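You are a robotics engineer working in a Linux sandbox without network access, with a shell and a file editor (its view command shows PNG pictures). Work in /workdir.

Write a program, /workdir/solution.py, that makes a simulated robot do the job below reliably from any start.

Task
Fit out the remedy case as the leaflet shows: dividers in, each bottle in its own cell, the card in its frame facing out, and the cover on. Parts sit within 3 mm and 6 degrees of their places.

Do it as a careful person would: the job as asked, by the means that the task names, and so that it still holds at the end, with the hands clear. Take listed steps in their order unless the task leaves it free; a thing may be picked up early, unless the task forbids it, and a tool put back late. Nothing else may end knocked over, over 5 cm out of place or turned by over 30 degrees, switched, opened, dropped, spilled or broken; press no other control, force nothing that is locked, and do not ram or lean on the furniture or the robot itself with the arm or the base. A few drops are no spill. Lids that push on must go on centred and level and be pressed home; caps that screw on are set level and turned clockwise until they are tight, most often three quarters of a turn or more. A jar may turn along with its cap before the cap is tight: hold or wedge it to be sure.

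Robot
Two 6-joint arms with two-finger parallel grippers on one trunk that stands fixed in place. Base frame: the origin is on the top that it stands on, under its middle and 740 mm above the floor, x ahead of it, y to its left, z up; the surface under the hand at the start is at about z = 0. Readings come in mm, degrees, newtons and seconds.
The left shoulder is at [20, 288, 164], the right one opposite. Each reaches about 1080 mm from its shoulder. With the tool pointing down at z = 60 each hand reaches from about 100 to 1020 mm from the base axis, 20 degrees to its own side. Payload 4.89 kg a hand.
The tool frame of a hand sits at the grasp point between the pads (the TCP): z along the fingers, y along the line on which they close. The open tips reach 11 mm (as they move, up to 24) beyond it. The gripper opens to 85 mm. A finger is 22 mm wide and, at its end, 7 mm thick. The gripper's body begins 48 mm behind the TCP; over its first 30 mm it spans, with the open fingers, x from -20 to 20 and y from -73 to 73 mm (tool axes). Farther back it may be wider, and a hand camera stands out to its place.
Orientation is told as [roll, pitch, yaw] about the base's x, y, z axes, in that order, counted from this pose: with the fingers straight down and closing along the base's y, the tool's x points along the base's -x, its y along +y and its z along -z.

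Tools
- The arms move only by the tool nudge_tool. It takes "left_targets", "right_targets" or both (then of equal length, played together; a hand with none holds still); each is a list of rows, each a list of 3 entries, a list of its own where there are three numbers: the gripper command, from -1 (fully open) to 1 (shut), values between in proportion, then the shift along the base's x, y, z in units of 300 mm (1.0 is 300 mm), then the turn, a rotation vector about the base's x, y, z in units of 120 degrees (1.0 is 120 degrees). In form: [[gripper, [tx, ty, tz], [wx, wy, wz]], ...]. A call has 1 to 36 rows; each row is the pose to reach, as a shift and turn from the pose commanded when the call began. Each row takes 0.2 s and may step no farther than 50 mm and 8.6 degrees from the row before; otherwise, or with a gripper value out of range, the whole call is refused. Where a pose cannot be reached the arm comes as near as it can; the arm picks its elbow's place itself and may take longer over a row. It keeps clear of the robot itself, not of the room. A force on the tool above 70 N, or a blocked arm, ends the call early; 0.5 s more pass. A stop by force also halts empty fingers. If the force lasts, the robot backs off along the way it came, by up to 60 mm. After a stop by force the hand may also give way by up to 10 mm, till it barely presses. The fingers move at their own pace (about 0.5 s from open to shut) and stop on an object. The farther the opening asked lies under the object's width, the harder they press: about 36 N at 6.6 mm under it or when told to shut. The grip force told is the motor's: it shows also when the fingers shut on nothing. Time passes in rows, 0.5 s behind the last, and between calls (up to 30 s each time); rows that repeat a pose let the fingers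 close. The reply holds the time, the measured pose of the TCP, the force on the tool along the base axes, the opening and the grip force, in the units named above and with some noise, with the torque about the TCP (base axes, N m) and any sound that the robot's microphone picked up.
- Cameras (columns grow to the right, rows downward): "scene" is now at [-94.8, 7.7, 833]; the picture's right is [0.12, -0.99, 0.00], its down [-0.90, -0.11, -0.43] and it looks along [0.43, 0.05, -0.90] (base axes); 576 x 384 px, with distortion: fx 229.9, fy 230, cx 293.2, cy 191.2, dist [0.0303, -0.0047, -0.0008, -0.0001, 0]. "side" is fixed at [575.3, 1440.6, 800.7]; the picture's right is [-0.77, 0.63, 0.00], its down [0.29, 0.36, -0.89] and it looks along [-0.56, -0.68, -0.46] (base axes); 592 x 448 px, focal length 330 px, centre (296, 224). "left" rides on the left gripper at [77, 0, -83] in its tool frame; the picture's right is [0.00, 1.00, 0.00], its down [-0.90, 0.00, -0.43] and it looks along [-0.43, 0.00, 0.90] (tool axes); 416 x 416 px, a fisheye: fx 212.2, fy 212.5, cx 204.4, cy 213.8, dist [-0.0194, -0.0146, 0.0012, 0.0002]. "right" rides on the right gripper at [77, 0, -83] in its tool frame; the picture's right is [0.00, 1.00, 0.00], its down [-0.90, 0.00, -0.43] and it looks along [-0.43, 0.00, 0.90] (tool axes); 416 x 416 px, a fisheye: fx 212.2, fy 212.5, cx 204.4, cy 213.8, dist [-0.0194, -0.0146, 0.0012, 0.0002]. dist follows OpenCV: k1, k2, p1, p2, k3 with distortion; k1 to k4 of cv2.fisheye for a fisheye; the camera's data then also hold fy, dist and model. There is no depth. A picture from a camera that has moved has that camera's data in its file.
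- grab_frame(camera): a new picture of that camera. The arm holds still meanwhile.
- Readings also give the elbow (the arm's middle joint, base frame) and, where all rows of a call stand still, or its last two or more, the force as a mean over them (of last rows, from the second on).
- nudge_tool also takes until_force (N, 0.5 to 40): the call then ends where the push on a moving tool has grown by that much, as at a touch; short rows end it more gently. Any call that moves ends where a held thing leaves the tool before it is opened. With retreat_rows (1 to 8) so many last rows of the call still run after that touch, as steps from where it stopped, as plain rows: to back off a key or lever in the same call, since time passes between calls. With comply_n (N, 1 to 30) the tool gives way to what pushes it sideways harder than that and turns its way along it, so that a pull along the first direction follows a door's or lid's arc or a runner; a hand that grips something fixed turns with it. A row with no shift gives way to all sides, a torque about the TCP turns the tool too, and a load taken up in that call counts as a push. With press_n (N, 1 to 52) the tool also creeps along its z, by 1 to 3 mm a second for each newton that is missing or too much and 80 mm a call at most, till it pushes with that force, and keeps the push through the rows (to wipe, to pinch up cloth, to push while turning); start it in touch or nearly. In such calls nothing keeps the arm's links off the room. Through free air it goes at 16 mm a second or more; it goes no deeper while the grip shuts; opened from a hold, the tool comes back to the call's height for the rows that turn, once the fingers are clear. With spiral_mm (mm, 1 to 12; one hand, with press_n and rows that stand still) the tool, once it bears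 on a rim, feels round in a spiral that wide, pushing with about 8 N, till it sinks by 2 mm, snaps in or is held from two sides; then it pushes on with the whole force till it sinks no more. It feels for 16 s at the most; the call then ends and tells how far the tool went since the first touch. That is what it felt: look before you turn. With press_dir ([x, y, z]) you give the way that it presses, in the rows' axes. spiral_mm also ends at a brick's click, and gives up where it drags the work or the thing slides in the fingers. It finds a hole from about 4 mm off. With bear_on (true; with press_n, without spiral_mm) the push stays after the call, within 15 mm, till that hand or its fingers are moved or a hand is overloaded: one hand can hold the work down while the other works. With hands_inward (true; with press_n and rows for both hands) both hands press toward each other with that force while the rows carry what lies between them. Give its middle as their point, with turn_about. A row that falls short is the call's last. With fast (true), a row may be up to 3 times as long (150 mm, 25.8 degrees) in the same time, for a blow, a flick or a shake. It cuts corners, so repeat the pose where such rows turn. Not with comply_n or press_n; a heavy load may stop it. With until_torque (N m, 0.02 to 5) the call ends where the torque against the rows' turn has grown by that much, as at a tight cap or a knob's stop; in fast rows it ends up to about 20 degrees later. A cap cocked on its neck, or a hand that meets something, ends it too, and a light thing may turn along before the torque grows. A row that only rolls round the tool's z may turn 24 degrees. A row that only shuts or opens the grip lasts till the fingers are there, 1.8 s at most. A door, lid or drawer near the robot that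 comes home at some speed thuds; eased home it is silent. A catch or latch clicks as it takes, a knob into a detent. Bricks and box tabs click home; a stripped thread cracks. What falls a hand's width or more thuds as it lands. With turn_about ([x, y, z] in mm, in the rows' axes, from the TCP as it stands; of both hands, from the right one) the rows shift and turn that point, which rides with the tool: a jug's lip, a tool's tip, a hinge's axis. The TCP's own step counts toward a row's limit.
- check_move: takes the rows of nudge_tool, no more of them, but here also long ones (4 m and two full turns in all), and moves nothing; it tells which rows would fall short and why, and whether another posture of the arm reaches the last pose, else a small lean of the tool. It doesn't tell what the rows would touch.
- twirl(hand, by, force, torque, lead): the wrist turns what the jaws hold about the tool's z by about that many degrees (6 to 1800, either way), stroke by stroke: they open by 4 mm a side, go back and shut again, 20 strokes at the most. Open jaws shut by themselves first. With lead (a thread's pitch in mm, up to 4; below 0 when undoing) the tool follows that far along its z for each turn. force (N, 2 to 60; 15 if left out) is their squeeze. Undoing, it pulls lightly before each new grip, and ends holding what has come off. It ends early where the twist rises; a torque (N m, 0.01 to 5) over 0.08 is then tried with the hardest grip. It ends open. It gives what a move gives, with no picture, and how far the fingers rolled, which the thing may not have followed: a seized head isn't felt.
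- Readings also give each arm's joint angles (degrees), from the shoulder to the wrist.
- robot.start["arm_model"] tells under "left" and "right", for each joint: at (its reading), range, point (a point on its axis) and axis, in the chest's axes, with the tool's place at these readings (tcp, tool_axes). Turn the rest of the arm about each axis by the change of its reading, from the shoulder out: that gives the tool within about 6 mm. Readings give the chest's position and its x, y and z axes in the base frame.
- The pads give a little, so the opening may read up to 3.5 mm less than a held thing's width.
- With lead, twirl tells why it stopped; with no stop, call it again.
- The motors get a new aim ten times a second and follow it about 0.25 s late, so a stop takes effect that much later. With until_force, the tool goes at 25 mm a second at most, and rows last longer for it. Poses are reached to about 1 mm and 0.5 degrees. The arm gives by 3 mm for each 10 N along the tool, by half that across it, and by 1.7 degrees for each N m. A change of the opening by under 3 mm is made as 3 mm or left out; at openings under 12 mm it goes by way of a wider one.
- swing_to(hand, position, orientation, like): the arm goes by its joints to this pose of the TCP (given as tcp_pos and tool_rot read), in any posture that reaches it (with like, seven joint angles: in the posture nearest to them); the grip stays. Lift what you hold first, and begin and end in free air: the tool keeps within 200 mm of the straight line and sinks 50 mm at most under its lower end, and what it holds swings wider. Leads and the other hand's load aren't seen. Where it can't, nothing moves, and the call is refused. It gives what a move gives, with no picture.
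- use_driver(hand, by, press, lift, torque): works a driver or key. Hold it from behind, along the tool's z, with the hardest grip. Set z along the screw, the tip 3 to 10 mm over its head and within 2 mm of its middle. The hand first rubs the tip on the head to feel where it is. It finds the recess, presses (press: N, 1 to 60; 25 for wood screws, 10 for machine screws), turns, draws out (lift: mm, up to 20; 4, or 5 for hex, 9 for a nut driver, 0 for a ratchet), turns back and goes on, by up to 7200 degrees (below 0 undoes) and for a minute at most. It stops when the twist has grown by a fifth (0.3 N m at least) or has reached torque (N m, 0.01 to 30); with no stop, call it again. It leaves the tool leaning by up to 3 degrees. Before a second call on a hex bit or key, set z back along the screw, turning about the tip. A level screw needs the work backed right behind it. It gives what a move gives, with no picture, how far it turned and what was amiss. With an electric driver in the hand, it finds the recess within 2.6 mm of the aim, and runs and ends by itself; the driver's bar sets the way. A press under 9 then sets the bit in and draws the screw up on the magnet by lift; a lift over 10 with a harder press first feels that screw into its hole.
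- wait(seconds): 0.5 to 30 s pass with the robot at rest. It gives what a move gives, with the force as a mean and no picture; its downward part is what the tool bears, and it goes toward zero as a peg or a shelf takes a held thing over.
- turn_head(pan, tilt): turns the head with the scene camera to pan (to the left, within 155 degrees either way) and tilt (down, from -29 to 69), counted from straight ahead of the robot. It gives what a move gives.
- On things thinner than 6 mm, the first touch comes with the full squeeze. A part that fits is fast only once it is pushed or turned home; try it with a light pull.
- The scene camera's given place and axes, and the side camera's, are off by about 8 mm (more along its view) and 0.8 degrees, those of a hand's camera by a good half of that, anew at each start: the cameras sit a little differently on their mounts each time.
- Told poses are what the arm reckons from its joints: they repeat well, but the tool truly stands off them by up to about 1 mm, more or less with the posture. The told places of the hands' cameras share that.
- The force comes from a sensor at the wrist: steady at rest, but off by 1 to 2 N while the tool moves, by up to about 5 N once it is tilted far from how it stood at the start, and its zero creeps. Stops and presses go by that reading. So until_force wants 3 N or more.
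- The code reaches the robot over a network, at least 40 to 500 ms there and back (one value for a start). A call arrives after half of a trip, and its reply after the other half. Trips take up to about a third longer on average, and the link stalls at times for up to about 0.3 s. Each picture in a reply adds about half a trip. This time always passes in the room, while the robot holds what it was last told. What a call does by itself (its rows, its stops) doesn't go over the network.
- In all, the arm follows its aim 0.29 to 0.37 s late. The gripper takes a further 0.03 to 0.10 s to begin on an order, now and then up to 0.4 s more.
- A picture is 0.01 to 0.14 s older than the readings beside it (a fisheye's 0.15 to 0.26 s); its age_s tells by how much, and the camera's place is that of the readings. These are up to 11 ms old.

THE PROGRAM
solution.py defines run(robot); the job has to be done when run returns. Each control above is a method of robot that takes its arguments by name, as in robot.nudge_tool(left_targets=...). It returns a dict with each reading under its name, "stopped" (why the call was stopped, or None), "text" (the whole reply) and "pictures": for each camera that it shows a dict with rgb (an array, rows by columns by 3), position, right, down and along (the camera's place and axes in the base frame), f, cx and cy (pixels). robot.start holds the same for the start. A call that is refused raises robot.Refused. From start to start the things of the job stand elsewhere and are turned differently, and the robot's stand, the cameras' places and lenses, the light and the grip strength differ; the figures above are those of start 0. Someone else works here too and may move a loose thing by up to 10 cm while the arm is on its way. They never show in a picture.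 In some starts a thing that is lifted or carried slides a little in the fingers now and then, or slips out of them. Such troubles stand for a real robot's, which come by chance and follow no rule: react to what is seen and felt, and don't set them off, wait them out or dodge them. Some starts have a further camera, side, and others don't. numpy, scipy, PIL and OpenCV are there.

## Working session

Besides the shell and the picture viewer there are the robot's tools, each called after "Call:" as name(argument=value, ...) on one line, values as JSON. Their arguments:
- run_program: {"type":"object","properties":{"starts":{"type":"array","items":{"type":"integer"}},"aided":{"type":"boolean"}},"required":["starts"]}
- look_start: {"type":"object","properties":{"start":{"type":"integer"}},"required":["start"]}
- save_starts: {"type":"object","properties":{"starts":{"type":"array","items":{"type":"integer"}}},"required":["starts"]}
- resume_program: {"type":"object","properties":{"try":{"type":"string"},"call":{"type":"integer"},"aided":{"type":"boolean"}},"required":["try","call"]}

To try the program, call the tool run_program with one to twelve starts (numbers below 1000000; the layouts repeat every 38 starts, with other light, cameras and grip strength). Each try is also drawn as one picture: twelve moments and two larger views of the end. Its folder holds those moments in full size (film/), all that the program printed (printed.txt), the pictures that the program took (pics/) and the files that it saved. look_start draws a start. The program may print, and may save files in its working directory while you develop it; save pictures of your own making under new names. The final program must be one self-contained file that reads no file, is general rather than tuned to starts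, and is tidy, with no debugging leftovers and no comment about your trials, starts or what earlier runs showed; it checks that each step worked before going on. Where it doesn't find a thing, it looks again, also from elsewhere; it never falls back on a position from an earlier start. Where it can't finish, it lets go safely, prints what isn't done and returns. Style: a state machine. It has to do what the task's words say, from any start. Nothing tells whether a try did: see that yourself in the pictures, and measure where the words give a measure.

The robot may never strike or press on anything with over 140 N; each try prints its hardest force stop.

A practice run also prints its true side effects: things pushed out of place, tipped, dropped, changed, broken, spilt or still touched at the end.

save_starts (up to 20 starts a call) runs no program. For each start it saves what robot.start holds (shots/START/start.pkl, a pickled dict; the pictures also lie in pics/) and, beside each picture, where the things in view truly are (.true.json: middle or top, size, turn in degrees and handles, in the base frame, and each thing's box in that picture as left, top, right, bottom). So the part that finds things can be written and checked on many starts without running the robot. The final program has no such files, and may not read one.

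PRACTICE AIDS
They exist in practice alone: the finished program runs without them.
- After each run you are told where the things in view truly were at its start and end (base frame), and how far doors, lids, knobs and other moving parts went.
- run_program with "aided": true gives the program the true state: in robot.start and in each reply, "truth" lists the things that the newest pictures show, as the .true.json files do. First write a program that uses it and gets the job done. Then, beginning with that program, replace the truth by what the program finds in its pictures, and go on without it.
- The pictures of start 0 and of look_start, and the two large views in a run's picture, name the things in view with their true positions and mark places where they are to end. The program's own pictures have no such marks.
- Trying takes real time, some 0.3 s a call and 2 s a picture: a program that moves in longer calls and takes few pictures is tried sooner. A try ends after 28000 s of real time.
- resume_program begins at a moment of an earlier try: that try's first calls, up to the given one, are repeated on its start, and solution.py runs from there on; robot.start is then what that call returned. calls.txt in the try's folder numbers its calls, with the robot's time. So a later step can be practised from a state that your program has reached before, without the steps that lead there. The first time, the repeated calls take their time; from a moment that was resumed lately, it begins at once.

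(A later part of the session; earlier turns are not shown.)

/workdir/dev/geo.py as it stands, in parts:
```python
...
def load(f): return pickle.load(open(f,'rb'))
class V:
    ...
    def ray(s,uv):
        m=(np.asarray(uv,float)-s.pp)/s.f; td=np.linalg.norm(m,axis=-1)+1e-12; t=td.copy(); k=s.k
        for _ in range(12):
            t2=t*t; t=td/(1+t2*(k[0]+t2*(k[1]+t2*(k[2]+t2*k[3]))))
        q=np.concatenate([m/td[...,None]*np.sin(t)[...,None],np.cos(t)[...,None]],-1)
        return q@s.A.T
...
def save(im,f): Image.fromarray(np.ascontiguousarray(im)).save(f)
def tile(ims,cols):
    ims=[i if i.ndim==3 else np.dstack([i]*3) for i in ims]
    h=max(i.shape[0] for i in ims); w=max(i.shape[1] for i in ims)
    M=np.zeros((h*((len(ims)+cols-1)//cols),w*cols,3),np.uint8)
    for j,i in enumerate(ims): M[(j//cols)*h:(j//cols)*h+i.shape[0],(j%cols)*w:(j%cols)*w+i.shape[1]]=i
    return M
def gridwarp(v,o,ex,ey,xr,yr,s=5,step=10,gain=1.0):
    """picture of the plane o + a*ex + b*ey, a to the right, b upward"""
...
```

View /workdir/v/a.png

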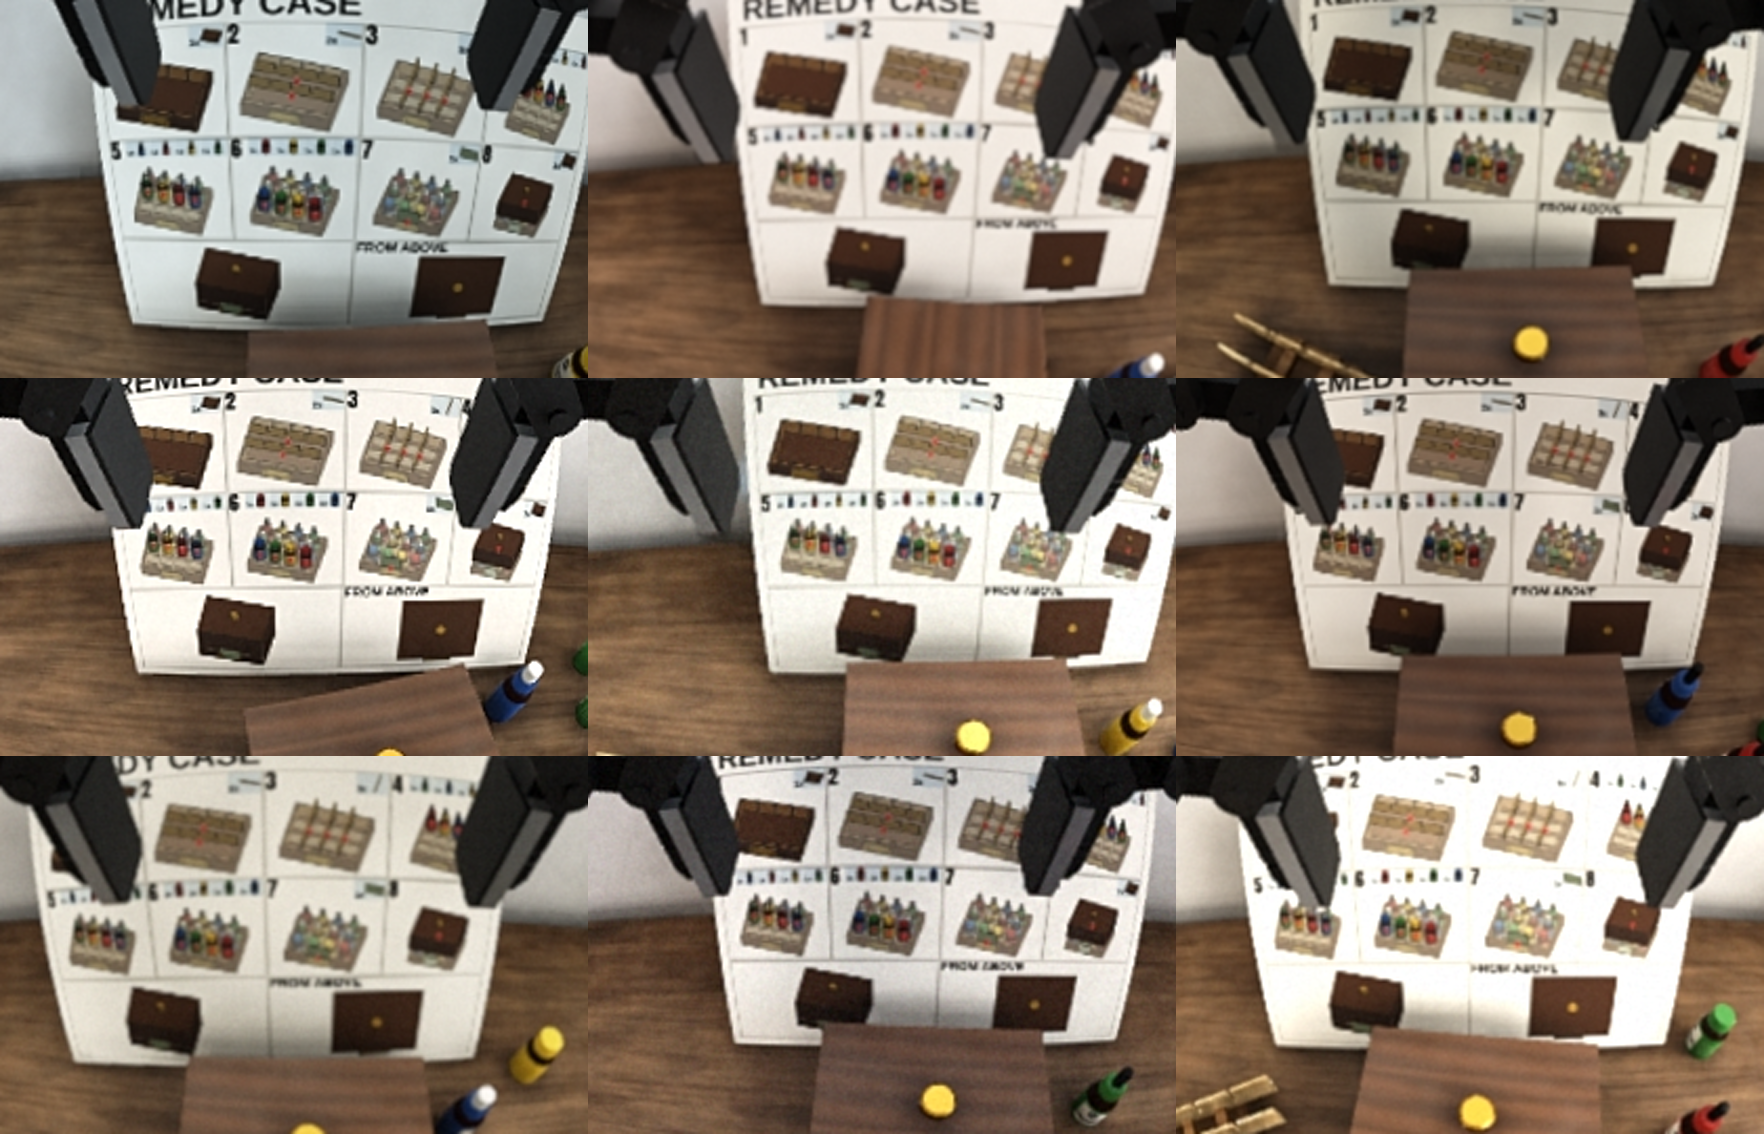

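View /workdir/v/b.png

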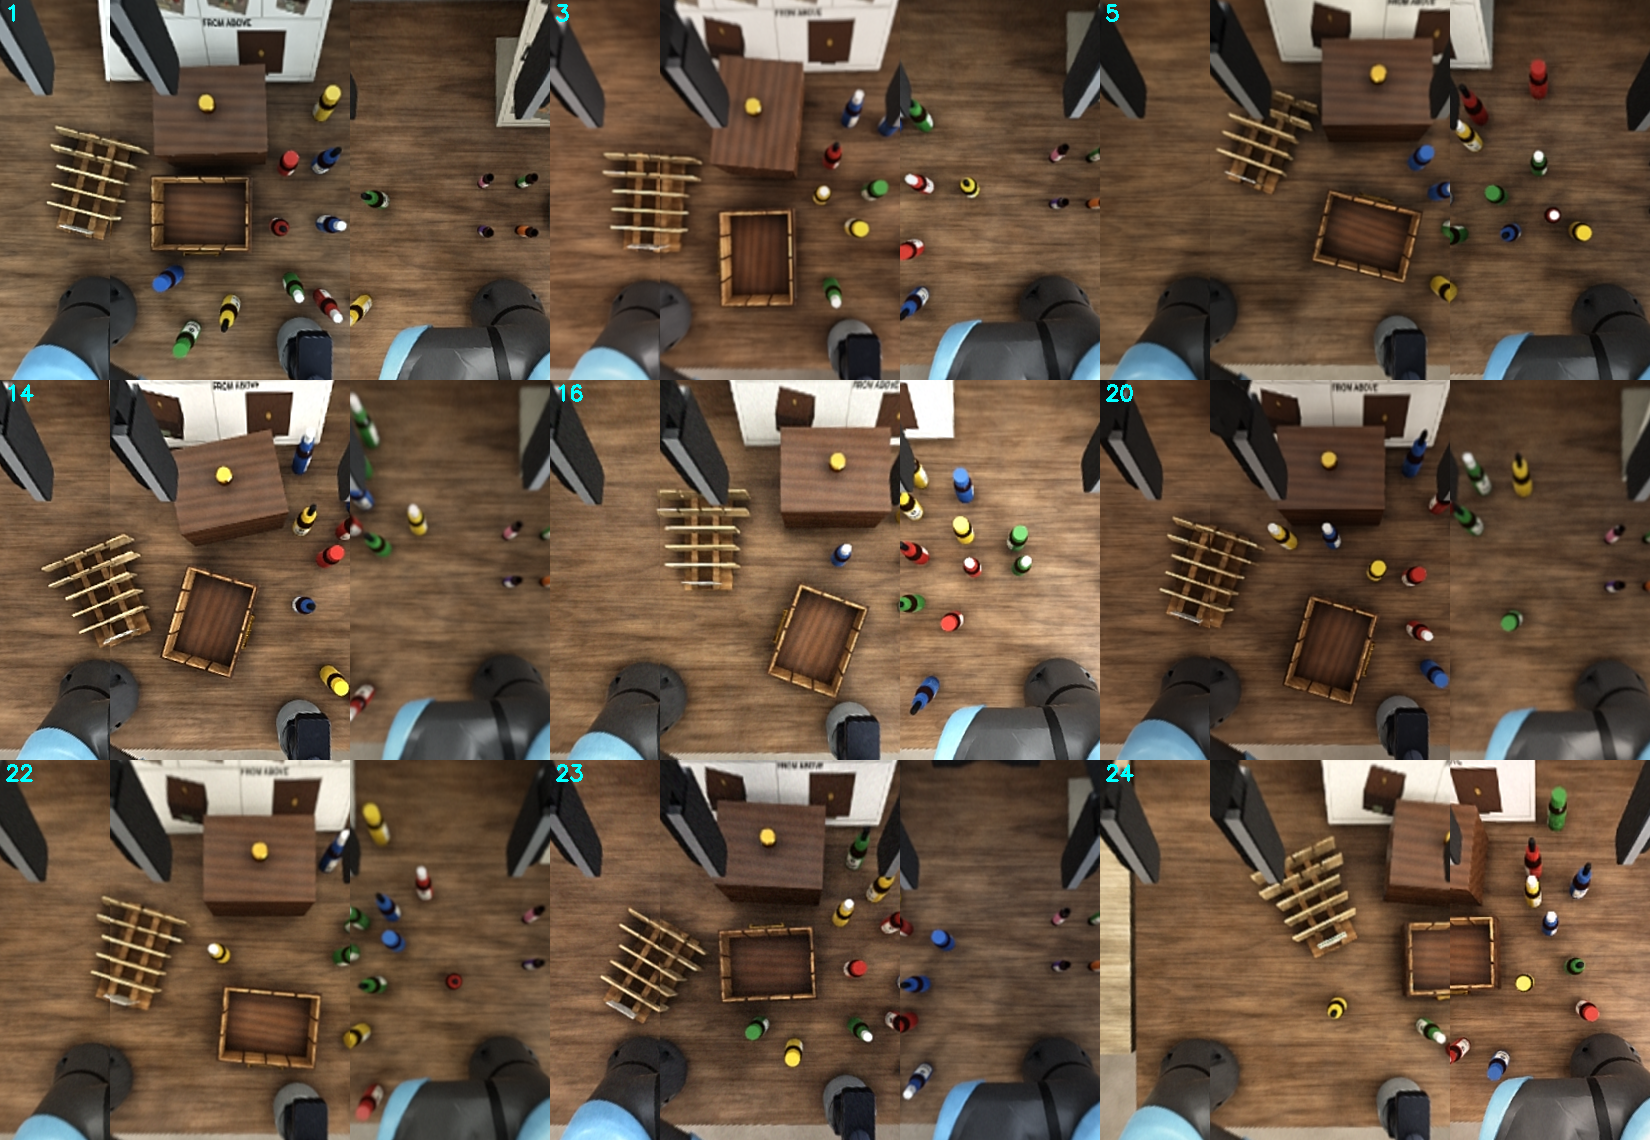

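```bash
cd /workdir/dev; cat > t4.py <<'EOF'
from geo import *
c=np.load('corr0L.npy'); ez=np.array([0,0,1.])
MOUNT=np.array([[0,-0.9026,-0.4305],[1,0,0],[0,-0.4305,0.9026]])
ims=[]
for f in ['006_start0/fing10','006_start0/fing5','006_start0/fing0','005_start0/close4']:
    v=V(load(f'../runs/{f}.pkl'),c); R=v.A0@MOUNT.T; p=v.c0-R@[77,0,-82.6]
    ims.append(gridwarp(v,p+R[:,0]*11,R[:,1],-R[:,2],(-85,85),(-30,70),s=4.5,gain=2))
save(tile(ims,2),'../v/a.png')
ims=[]
def side(v,xy,w=28,h=(-5,115)):
    p=np.array([xy[0],xy[1],0.]); d=p-v.c; d[2]=0; d/=np.linalg.norm(d); ex=np.cross(d,ez)
    return gridwarp(v,p,ex,ez,(-w,w),h,s=5,gain=1.5)
L=lambda n:V(load(f'../runs/005_start0/{n}.pkl'),c)
Rr=lambda n:V(load(f'../runs/005_start0/{n}.pkl'))
ims=[side(L('cover1'),(476,-310)),side(Rr('bot1'),(476,-310)),side(L('cover1'),(392,-110)),side(L('close2'),(392,-110)),side(L('cover1'),(335,-108)),side(L('close3'),(106,67))]
save(tile(ims,6),'../v/b.png')
EOF
python3 t4.py
```

```text
(no output)
```

View /workdir/v/a.png

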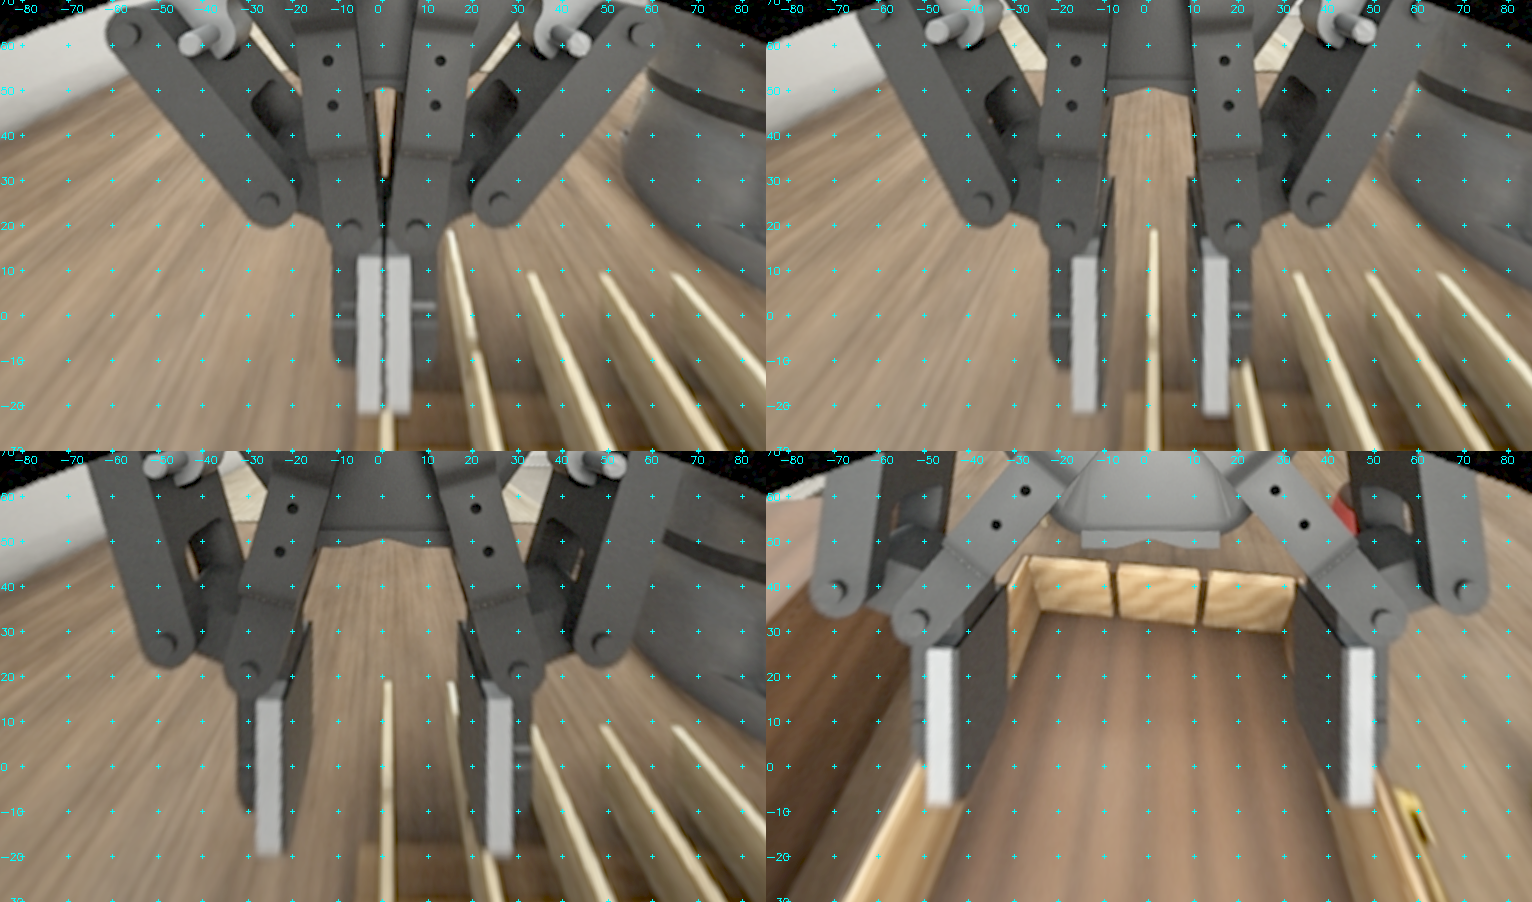

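View /workdir/v/b.png

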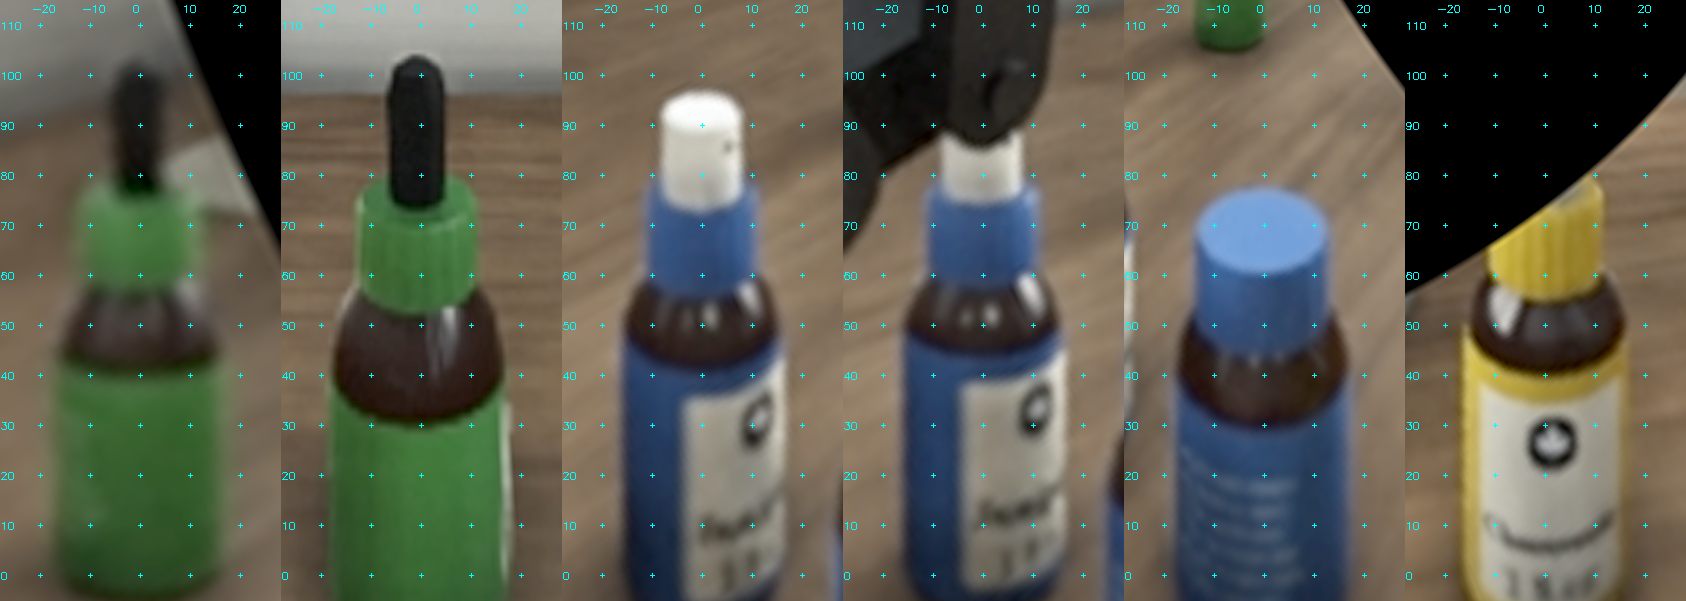

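```bash
cd /workdir/dev; cat > t4.py <<'EOF'
from geo import *
c=np.load('corr0L.npy'); ez=np.array([0,0,1.])
L=lambda n,r='005':V(load(f'../runs/{r}_start0/{n}.pkl'),c)
def tri(obs):
    A=np.zeros((3,3)); b=np.zeros(3)
    for v,uv in obs:
        d=v.ray(np.array(uv,float)); M=np.eye(3)-np.outer(d,d); A+=M; b+=M@v.c
    return np.linalg.solve(A,b)
a=np.radians(-94.5); ex=np.array([np.cos(a),np.sin(a),0]); ey=np.array([-np.sin(a),np.cos(a),0])
o=np.array([445,47,0.])
ims=[gridwarp(v,o+ez*80,ex,ey,(-110,110),(-90,90),s=2.8,gain=1.4,step=20) for v in [L('cover1'),L('cover0'),L('leaf0','004')]]
ims+=[gridwarp(L('cover1'),o-ey*74,ex,ez,(-110,110),(-5,115),s=2.8,gain=1.6,step=20),gridwarp(L('close2'),o,ex,ez,(-40,40),(65,115),s=7,gain=1.4),gridwarp(L('cover0'),o,-ey,ez,(-40,40),(65,115),s=7,gain=1.4)]
ims+=[gridwarp(L('top3','004'),[155,280,z],[0,-1,0],[1,0,0],(-60,60),(-30,45),s=5,gain=1.2) for z in (46,16,6)]
save(tile(ims,3),'../v/a.png')
EOF
python3 t4.py
```

```text
(no output)
```

View /workdir/v/a.png

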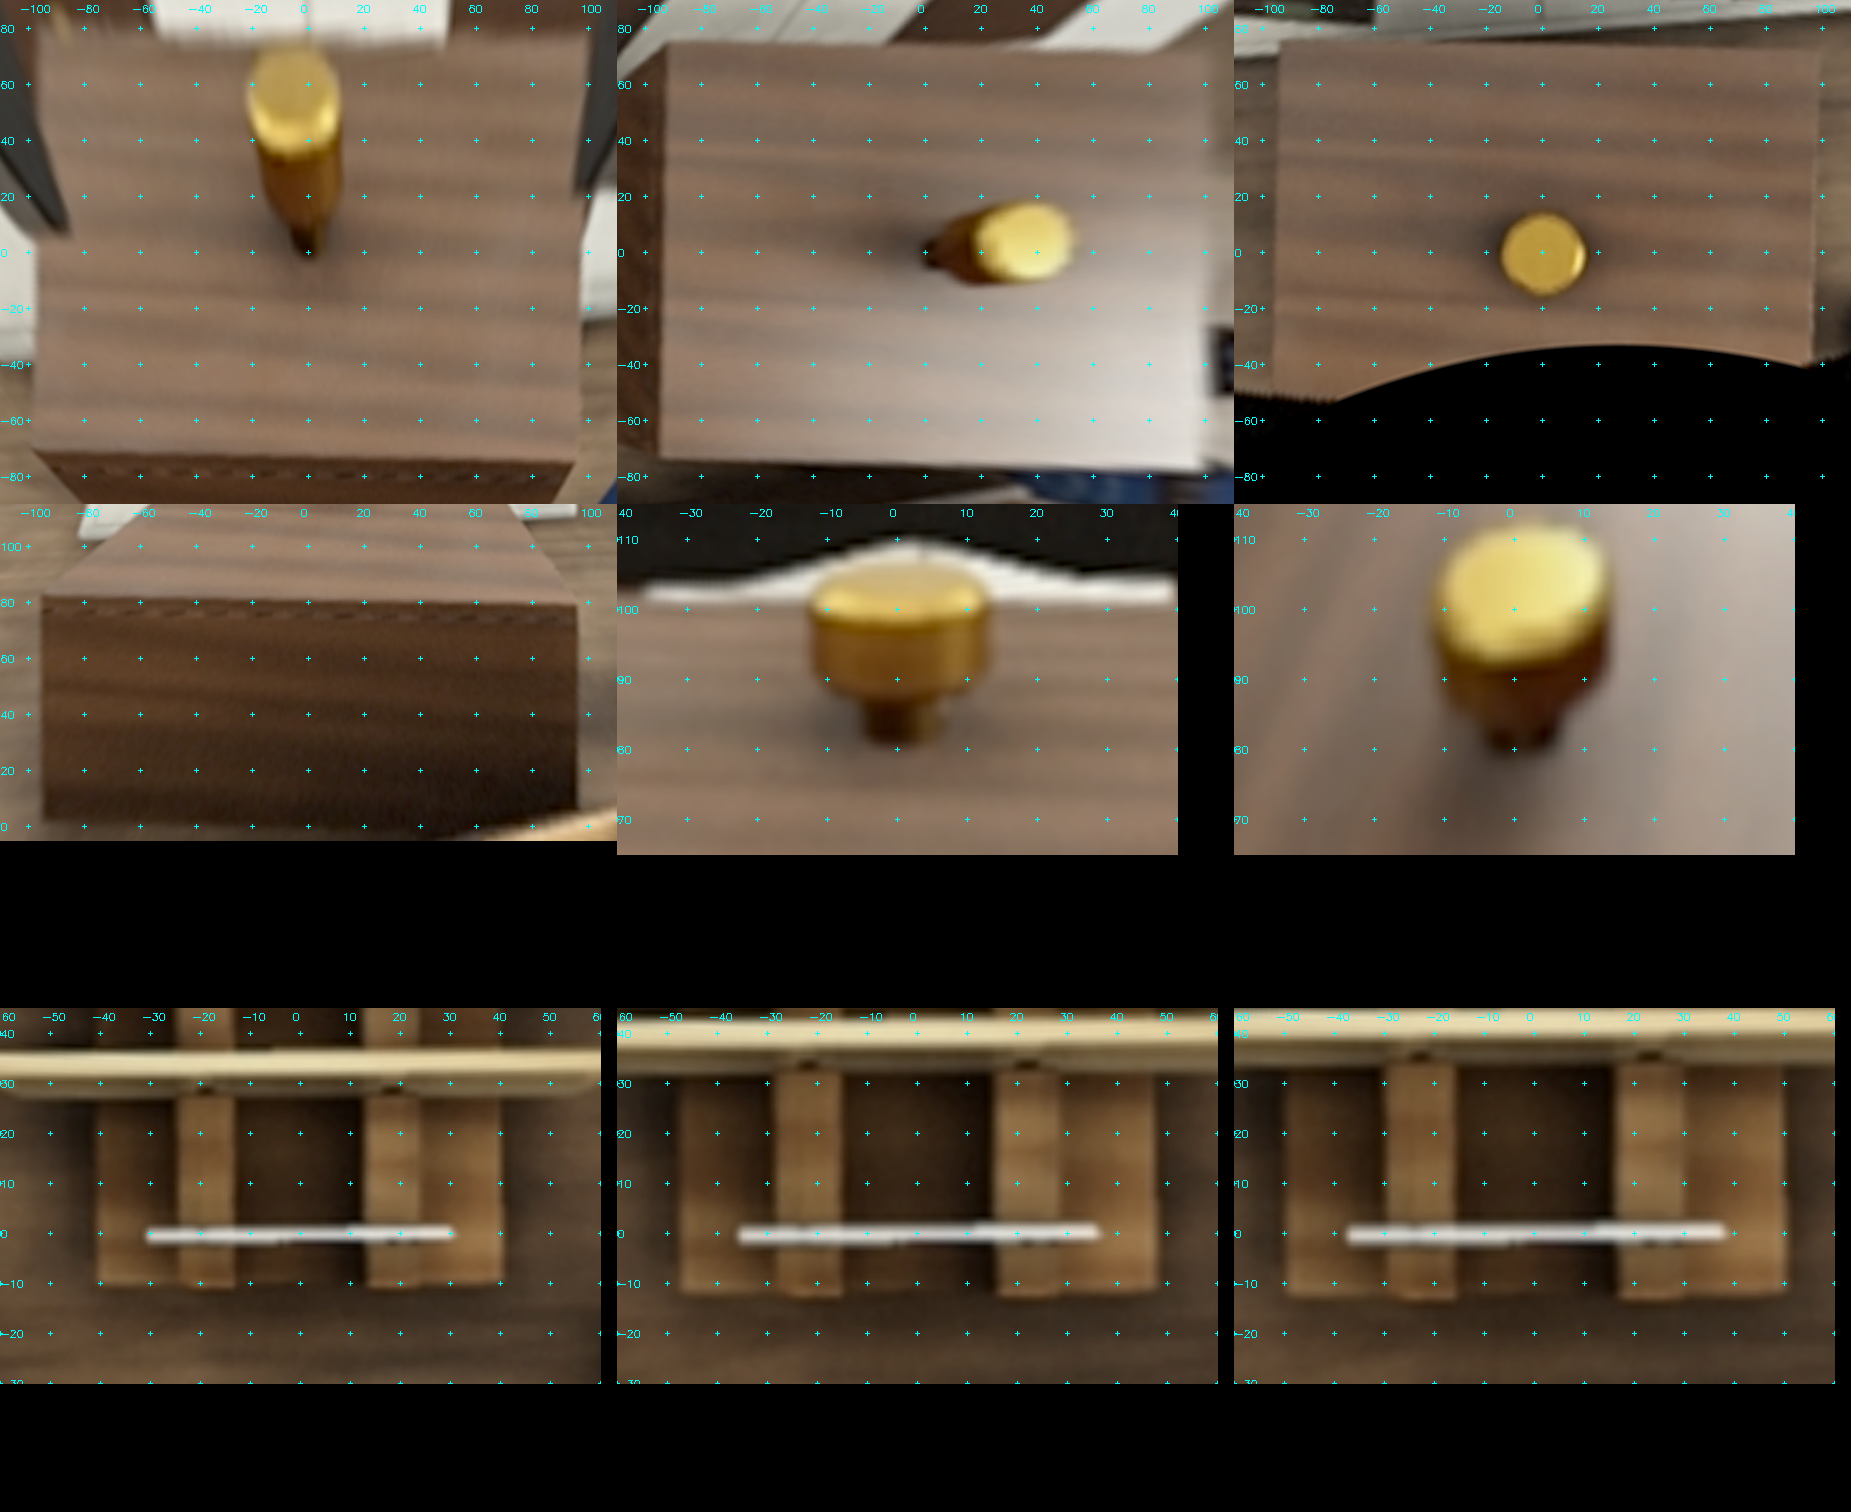

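```bash
cd /workdir; ls; ls dev runs; cat dev/base.py; cat dev/geo.py; cat dev/show.py
```

```text
dev
pics
runs
shots
solution.py
start0
v
dev:
base.py
corr0L.npy
geo.py
show.py
t1.py
t2.py
t3.py
t4.py
t5.py

runs:
003_start29
004_start0
005_start0
006_start0
007_start0
008_start1
008_start14
008_start16
008_start20
008_start22
008_start23
008_start24
008_start3
008_start35
008_start5
import numpy as np, cv2, pickle, time
from scipy.spatial.transform import Rotation as Rot
R0=np.diag([-1.,1,-1])
def rpy(r,p,y): return Rot.from_euler('xyz',[r,p,y],degrees=True).as_matrix()@R0
class H:
    def __init__(s,robot):
        s.r=robot; s.last=robot.start; s.cmd={}; s.g={'left':-1.,'right':-1.}; s.n=0; s.verb=True
        for h in ('left','right'): s.cmd[h]=s.pose(h)
    def pose(s,h):
        return np.array(s.last[h+'_tcp_pos'],float), rpy(*s.last[h+'_tool_rot'])
    def move(s,h,p=None,R=None,g=None,step=40,hold=0,**kw):
        p0,Rc=s.cmd[h]
        p=p0 if p is None else np.array(p,float); R=Rc if R is None else R
        if g is not None: s.g[h]=g
        w=Rot.from_matrix(R@Rc.T).as_rotvec(degrees=True)
        n=int(max(1,np.ceil(np.linalg.norm(p-p0)/step),np.ceil(np.linalg.norm(w)/8)))
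        rows=[[s.g[h],list((p-p0)*(i+1)/n/300),list(w*(i+1)/n/120)] for i in range(n)]
        rows+= [rows[-1]]*hold
        s.last=s.r.nudge_tool(**{h+'_targets':rows},**kw)
        s.cmd[h]=(p,R)
        if s.last['stopped']:
            print('STOP',s.last['stopped']); s.cmd[h]=s.pose(h)
        if s.verb: print(h[0],np.round(p,1),'e',np.round(s.pose(h)[0]-p,1),np.round(Rot.from_matrix(s.pose(h)[1]@R.T).as_rotvec(degrees=True),2))
        return s.last
    def snap(s,h,name):
        r=s.r.grab_frame(camera=h)
        d=dict(r['pictures'][h]); d['reply']={k:v for k,v in r.items() if k not in('pictures',)}
        pickle.dump(d,open(f'{name}.pkl','wb'))
        return d
CAM=np.array([77.,0,-83])
def campose(c,R): return np.array(c)-R@CAM
import numpy as np, cv2, pickle
from scipy.spatial.transform import Rotation as Rot
from scipy.optimize import least_squares
from PIL import Image
def load(f): return pickle.load(open(f,'rb'))
class V:
    def __init__(s,d,corr=None):
        s.d=d; s.rgb=d['rgb']; s.c0=np.array(d['position'],float)
        A=np.array([d['right'],d['down'],d['along']],float).T
        u,_,vt=np.linalg.svd(A); s.A0=u@vt
        s.f=np.array([d['f'],d.get('fy',d['f'])]); s.pp=np.array([d['cx'],d['cy']]); s.k=np.array(d['dist'])
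        s.set(np.zeros(6) if corr is None else corr)
    def set(s,corr):
        s.c=s.c0+s.A0@corr[:3]; s.A=s.A0@Rot.from_rotvec(corr[3:6],degrees=True).as_matrix(); return s
    def proj(s,P):
        q=(np.asarray(P,float)-s.c)@s.A
        r=np.hypot(q[...,0],q[...,1])+1e-12; t=np.arctan2(r,q[...,2]); t2=t*t; k=s.k
        td=t*(1+t2*(k[0]+t2*(k[1]+t2*(k[2]+t2*k[3]))))
        return q[...,:2]*(td/r)[...,None]*s.f+s.pp
    def ray(s,uv):
        m=(np.asarray(uv,float)-s.pp)/s.f; td=np.linalg.norm(m,axis=-1)+1e-12; t=td.copy(); k=s.k
        for _ in range(12):
            t2=t*t; t=td/(1+t2*(k[0]+t2*(k[1]+t2*(k[2]+t2*k[3]))))
        q=np.concatenate([m/td[...,None]*np.sin(t)[...,None],np.cos(t)[...,None]],-1)
        return q@s.A.T
    def hit(s,uv,z):
        d=s.ray(uv); return s.c+d*((z-s.c[2])/d[...,2])[...,None]
    def warp(s,o,ex,ey,w,h,interp=cv2.INTER_CUBIC):
        j,i=np.meshgrid(np.arange(w),np.arange(h))
        uv=s.proj(np.array(o)+j[...,None]*np.array(ex)+i[...,None]*np.array(ey)).astype(np.float32)
        return cv2.remap(s.rgb,uv[...,0],uv[...,1],interp)
def save(im,f): Image.fromarray(np.ascontiguousarray(im)).save(f)
def tile(ims,cols):
    ims=[i if i.ndim==3 else np.dstack([i]*3) for i in ims]
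    h=max(i.shape[0] for i in ims); w=max(i.shape[1] for i in ims)
    M=np.zeros((h*((len(ims)+cols-1)//cols),w*cols,3),np.uint8)
    for j,i in enumerate(ims): M[(j//cols)*h:(j//cols)*h+i.shape[0],(j%cols)*w:(j%cols)*w+i.shape[1]]=i
    return M
def gridwarp(v,o,ex,ey,xr,yr,s=5,step=10,gain=1.0):
    """picture of the plane o + a*ex + b*ey, a to the right, b upward"""
    o,ex,ey=map(lambda a:np.array(a,float),(o,ex,ey))
    im=v.warp(o+ex*xr[0]+ey*yr[1],ex/s,-ey/s,int((xr[1]-xr[0])*s)+1,int((yr[1]-yr[0])*s)+1)
    im=np.clip(255*(im/255.)**(1/gain),0,255).astype(np.uint8)
    for a in range(int(np.ceil(xr[0]/step))*step,int(xr[1])+1,step):
        x=int(round((a-xr[0])*s)); cv2.putText(im,str(a),(x-8,12),0,0.35,(0,255,255))
        for b in range(int(np.ceil(yr[0]/step))*step,int(yr[1])+1,step):
            y=int(round((yr[1]-b)*s)); cv2.drawMarker(im,(x,y),(0,255,255),cv2.MARKER_CROSS,5)
    for b in range(int(np.ceil(yr[0]/step))*step,int(yr[1])+1,step):
        cv2.putText(im,str(b),(0,int(round((yr[1]-b)*s))+4),0,0.35,(0,255,255))
    return im
import sys,pickle,numpy as np,cv2
from PIL import Image
def load(f): return pickle.load(open(f,'rb'))
def sheet(ims,out,cols=2,scale=2,rot=True):
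    ims=[np.rot90(i,2) if rot else i for i in ims]
    ims=[cv2.resize(np.ascontiguousarray(i),None,fx=scale,fy=scale,interpolation=cv2.INTER_CUBIC) for i in ims]
    h=max(i.shape[0] for i in ims); w=max(i.shape[1] for i in ims)
    M=np.zeros((h*((len(ims)+cols-1)//cols),w*cols,3),np.uint8)
    for j,i in enumerate(ims): M[(j//cols)*h:(j//cols)*h+i.shape[0],(j%cols)*w:(j%cols)*w+i.shape[1]]=i if i.ndim==3 else i[...,None]
    Image.fromarray(M).save(out)
if __name__=='__main__':
    out,cols,scale=sys.argv[1],int(sys.argv[2]),float(sys.argv[3])
    sheet([load(f)['rgb'] if f.endswith('pkl') else np.array(Image.open(f).convert('RGB')) for f in sys.argv[4:]],out,cols,scale)
```

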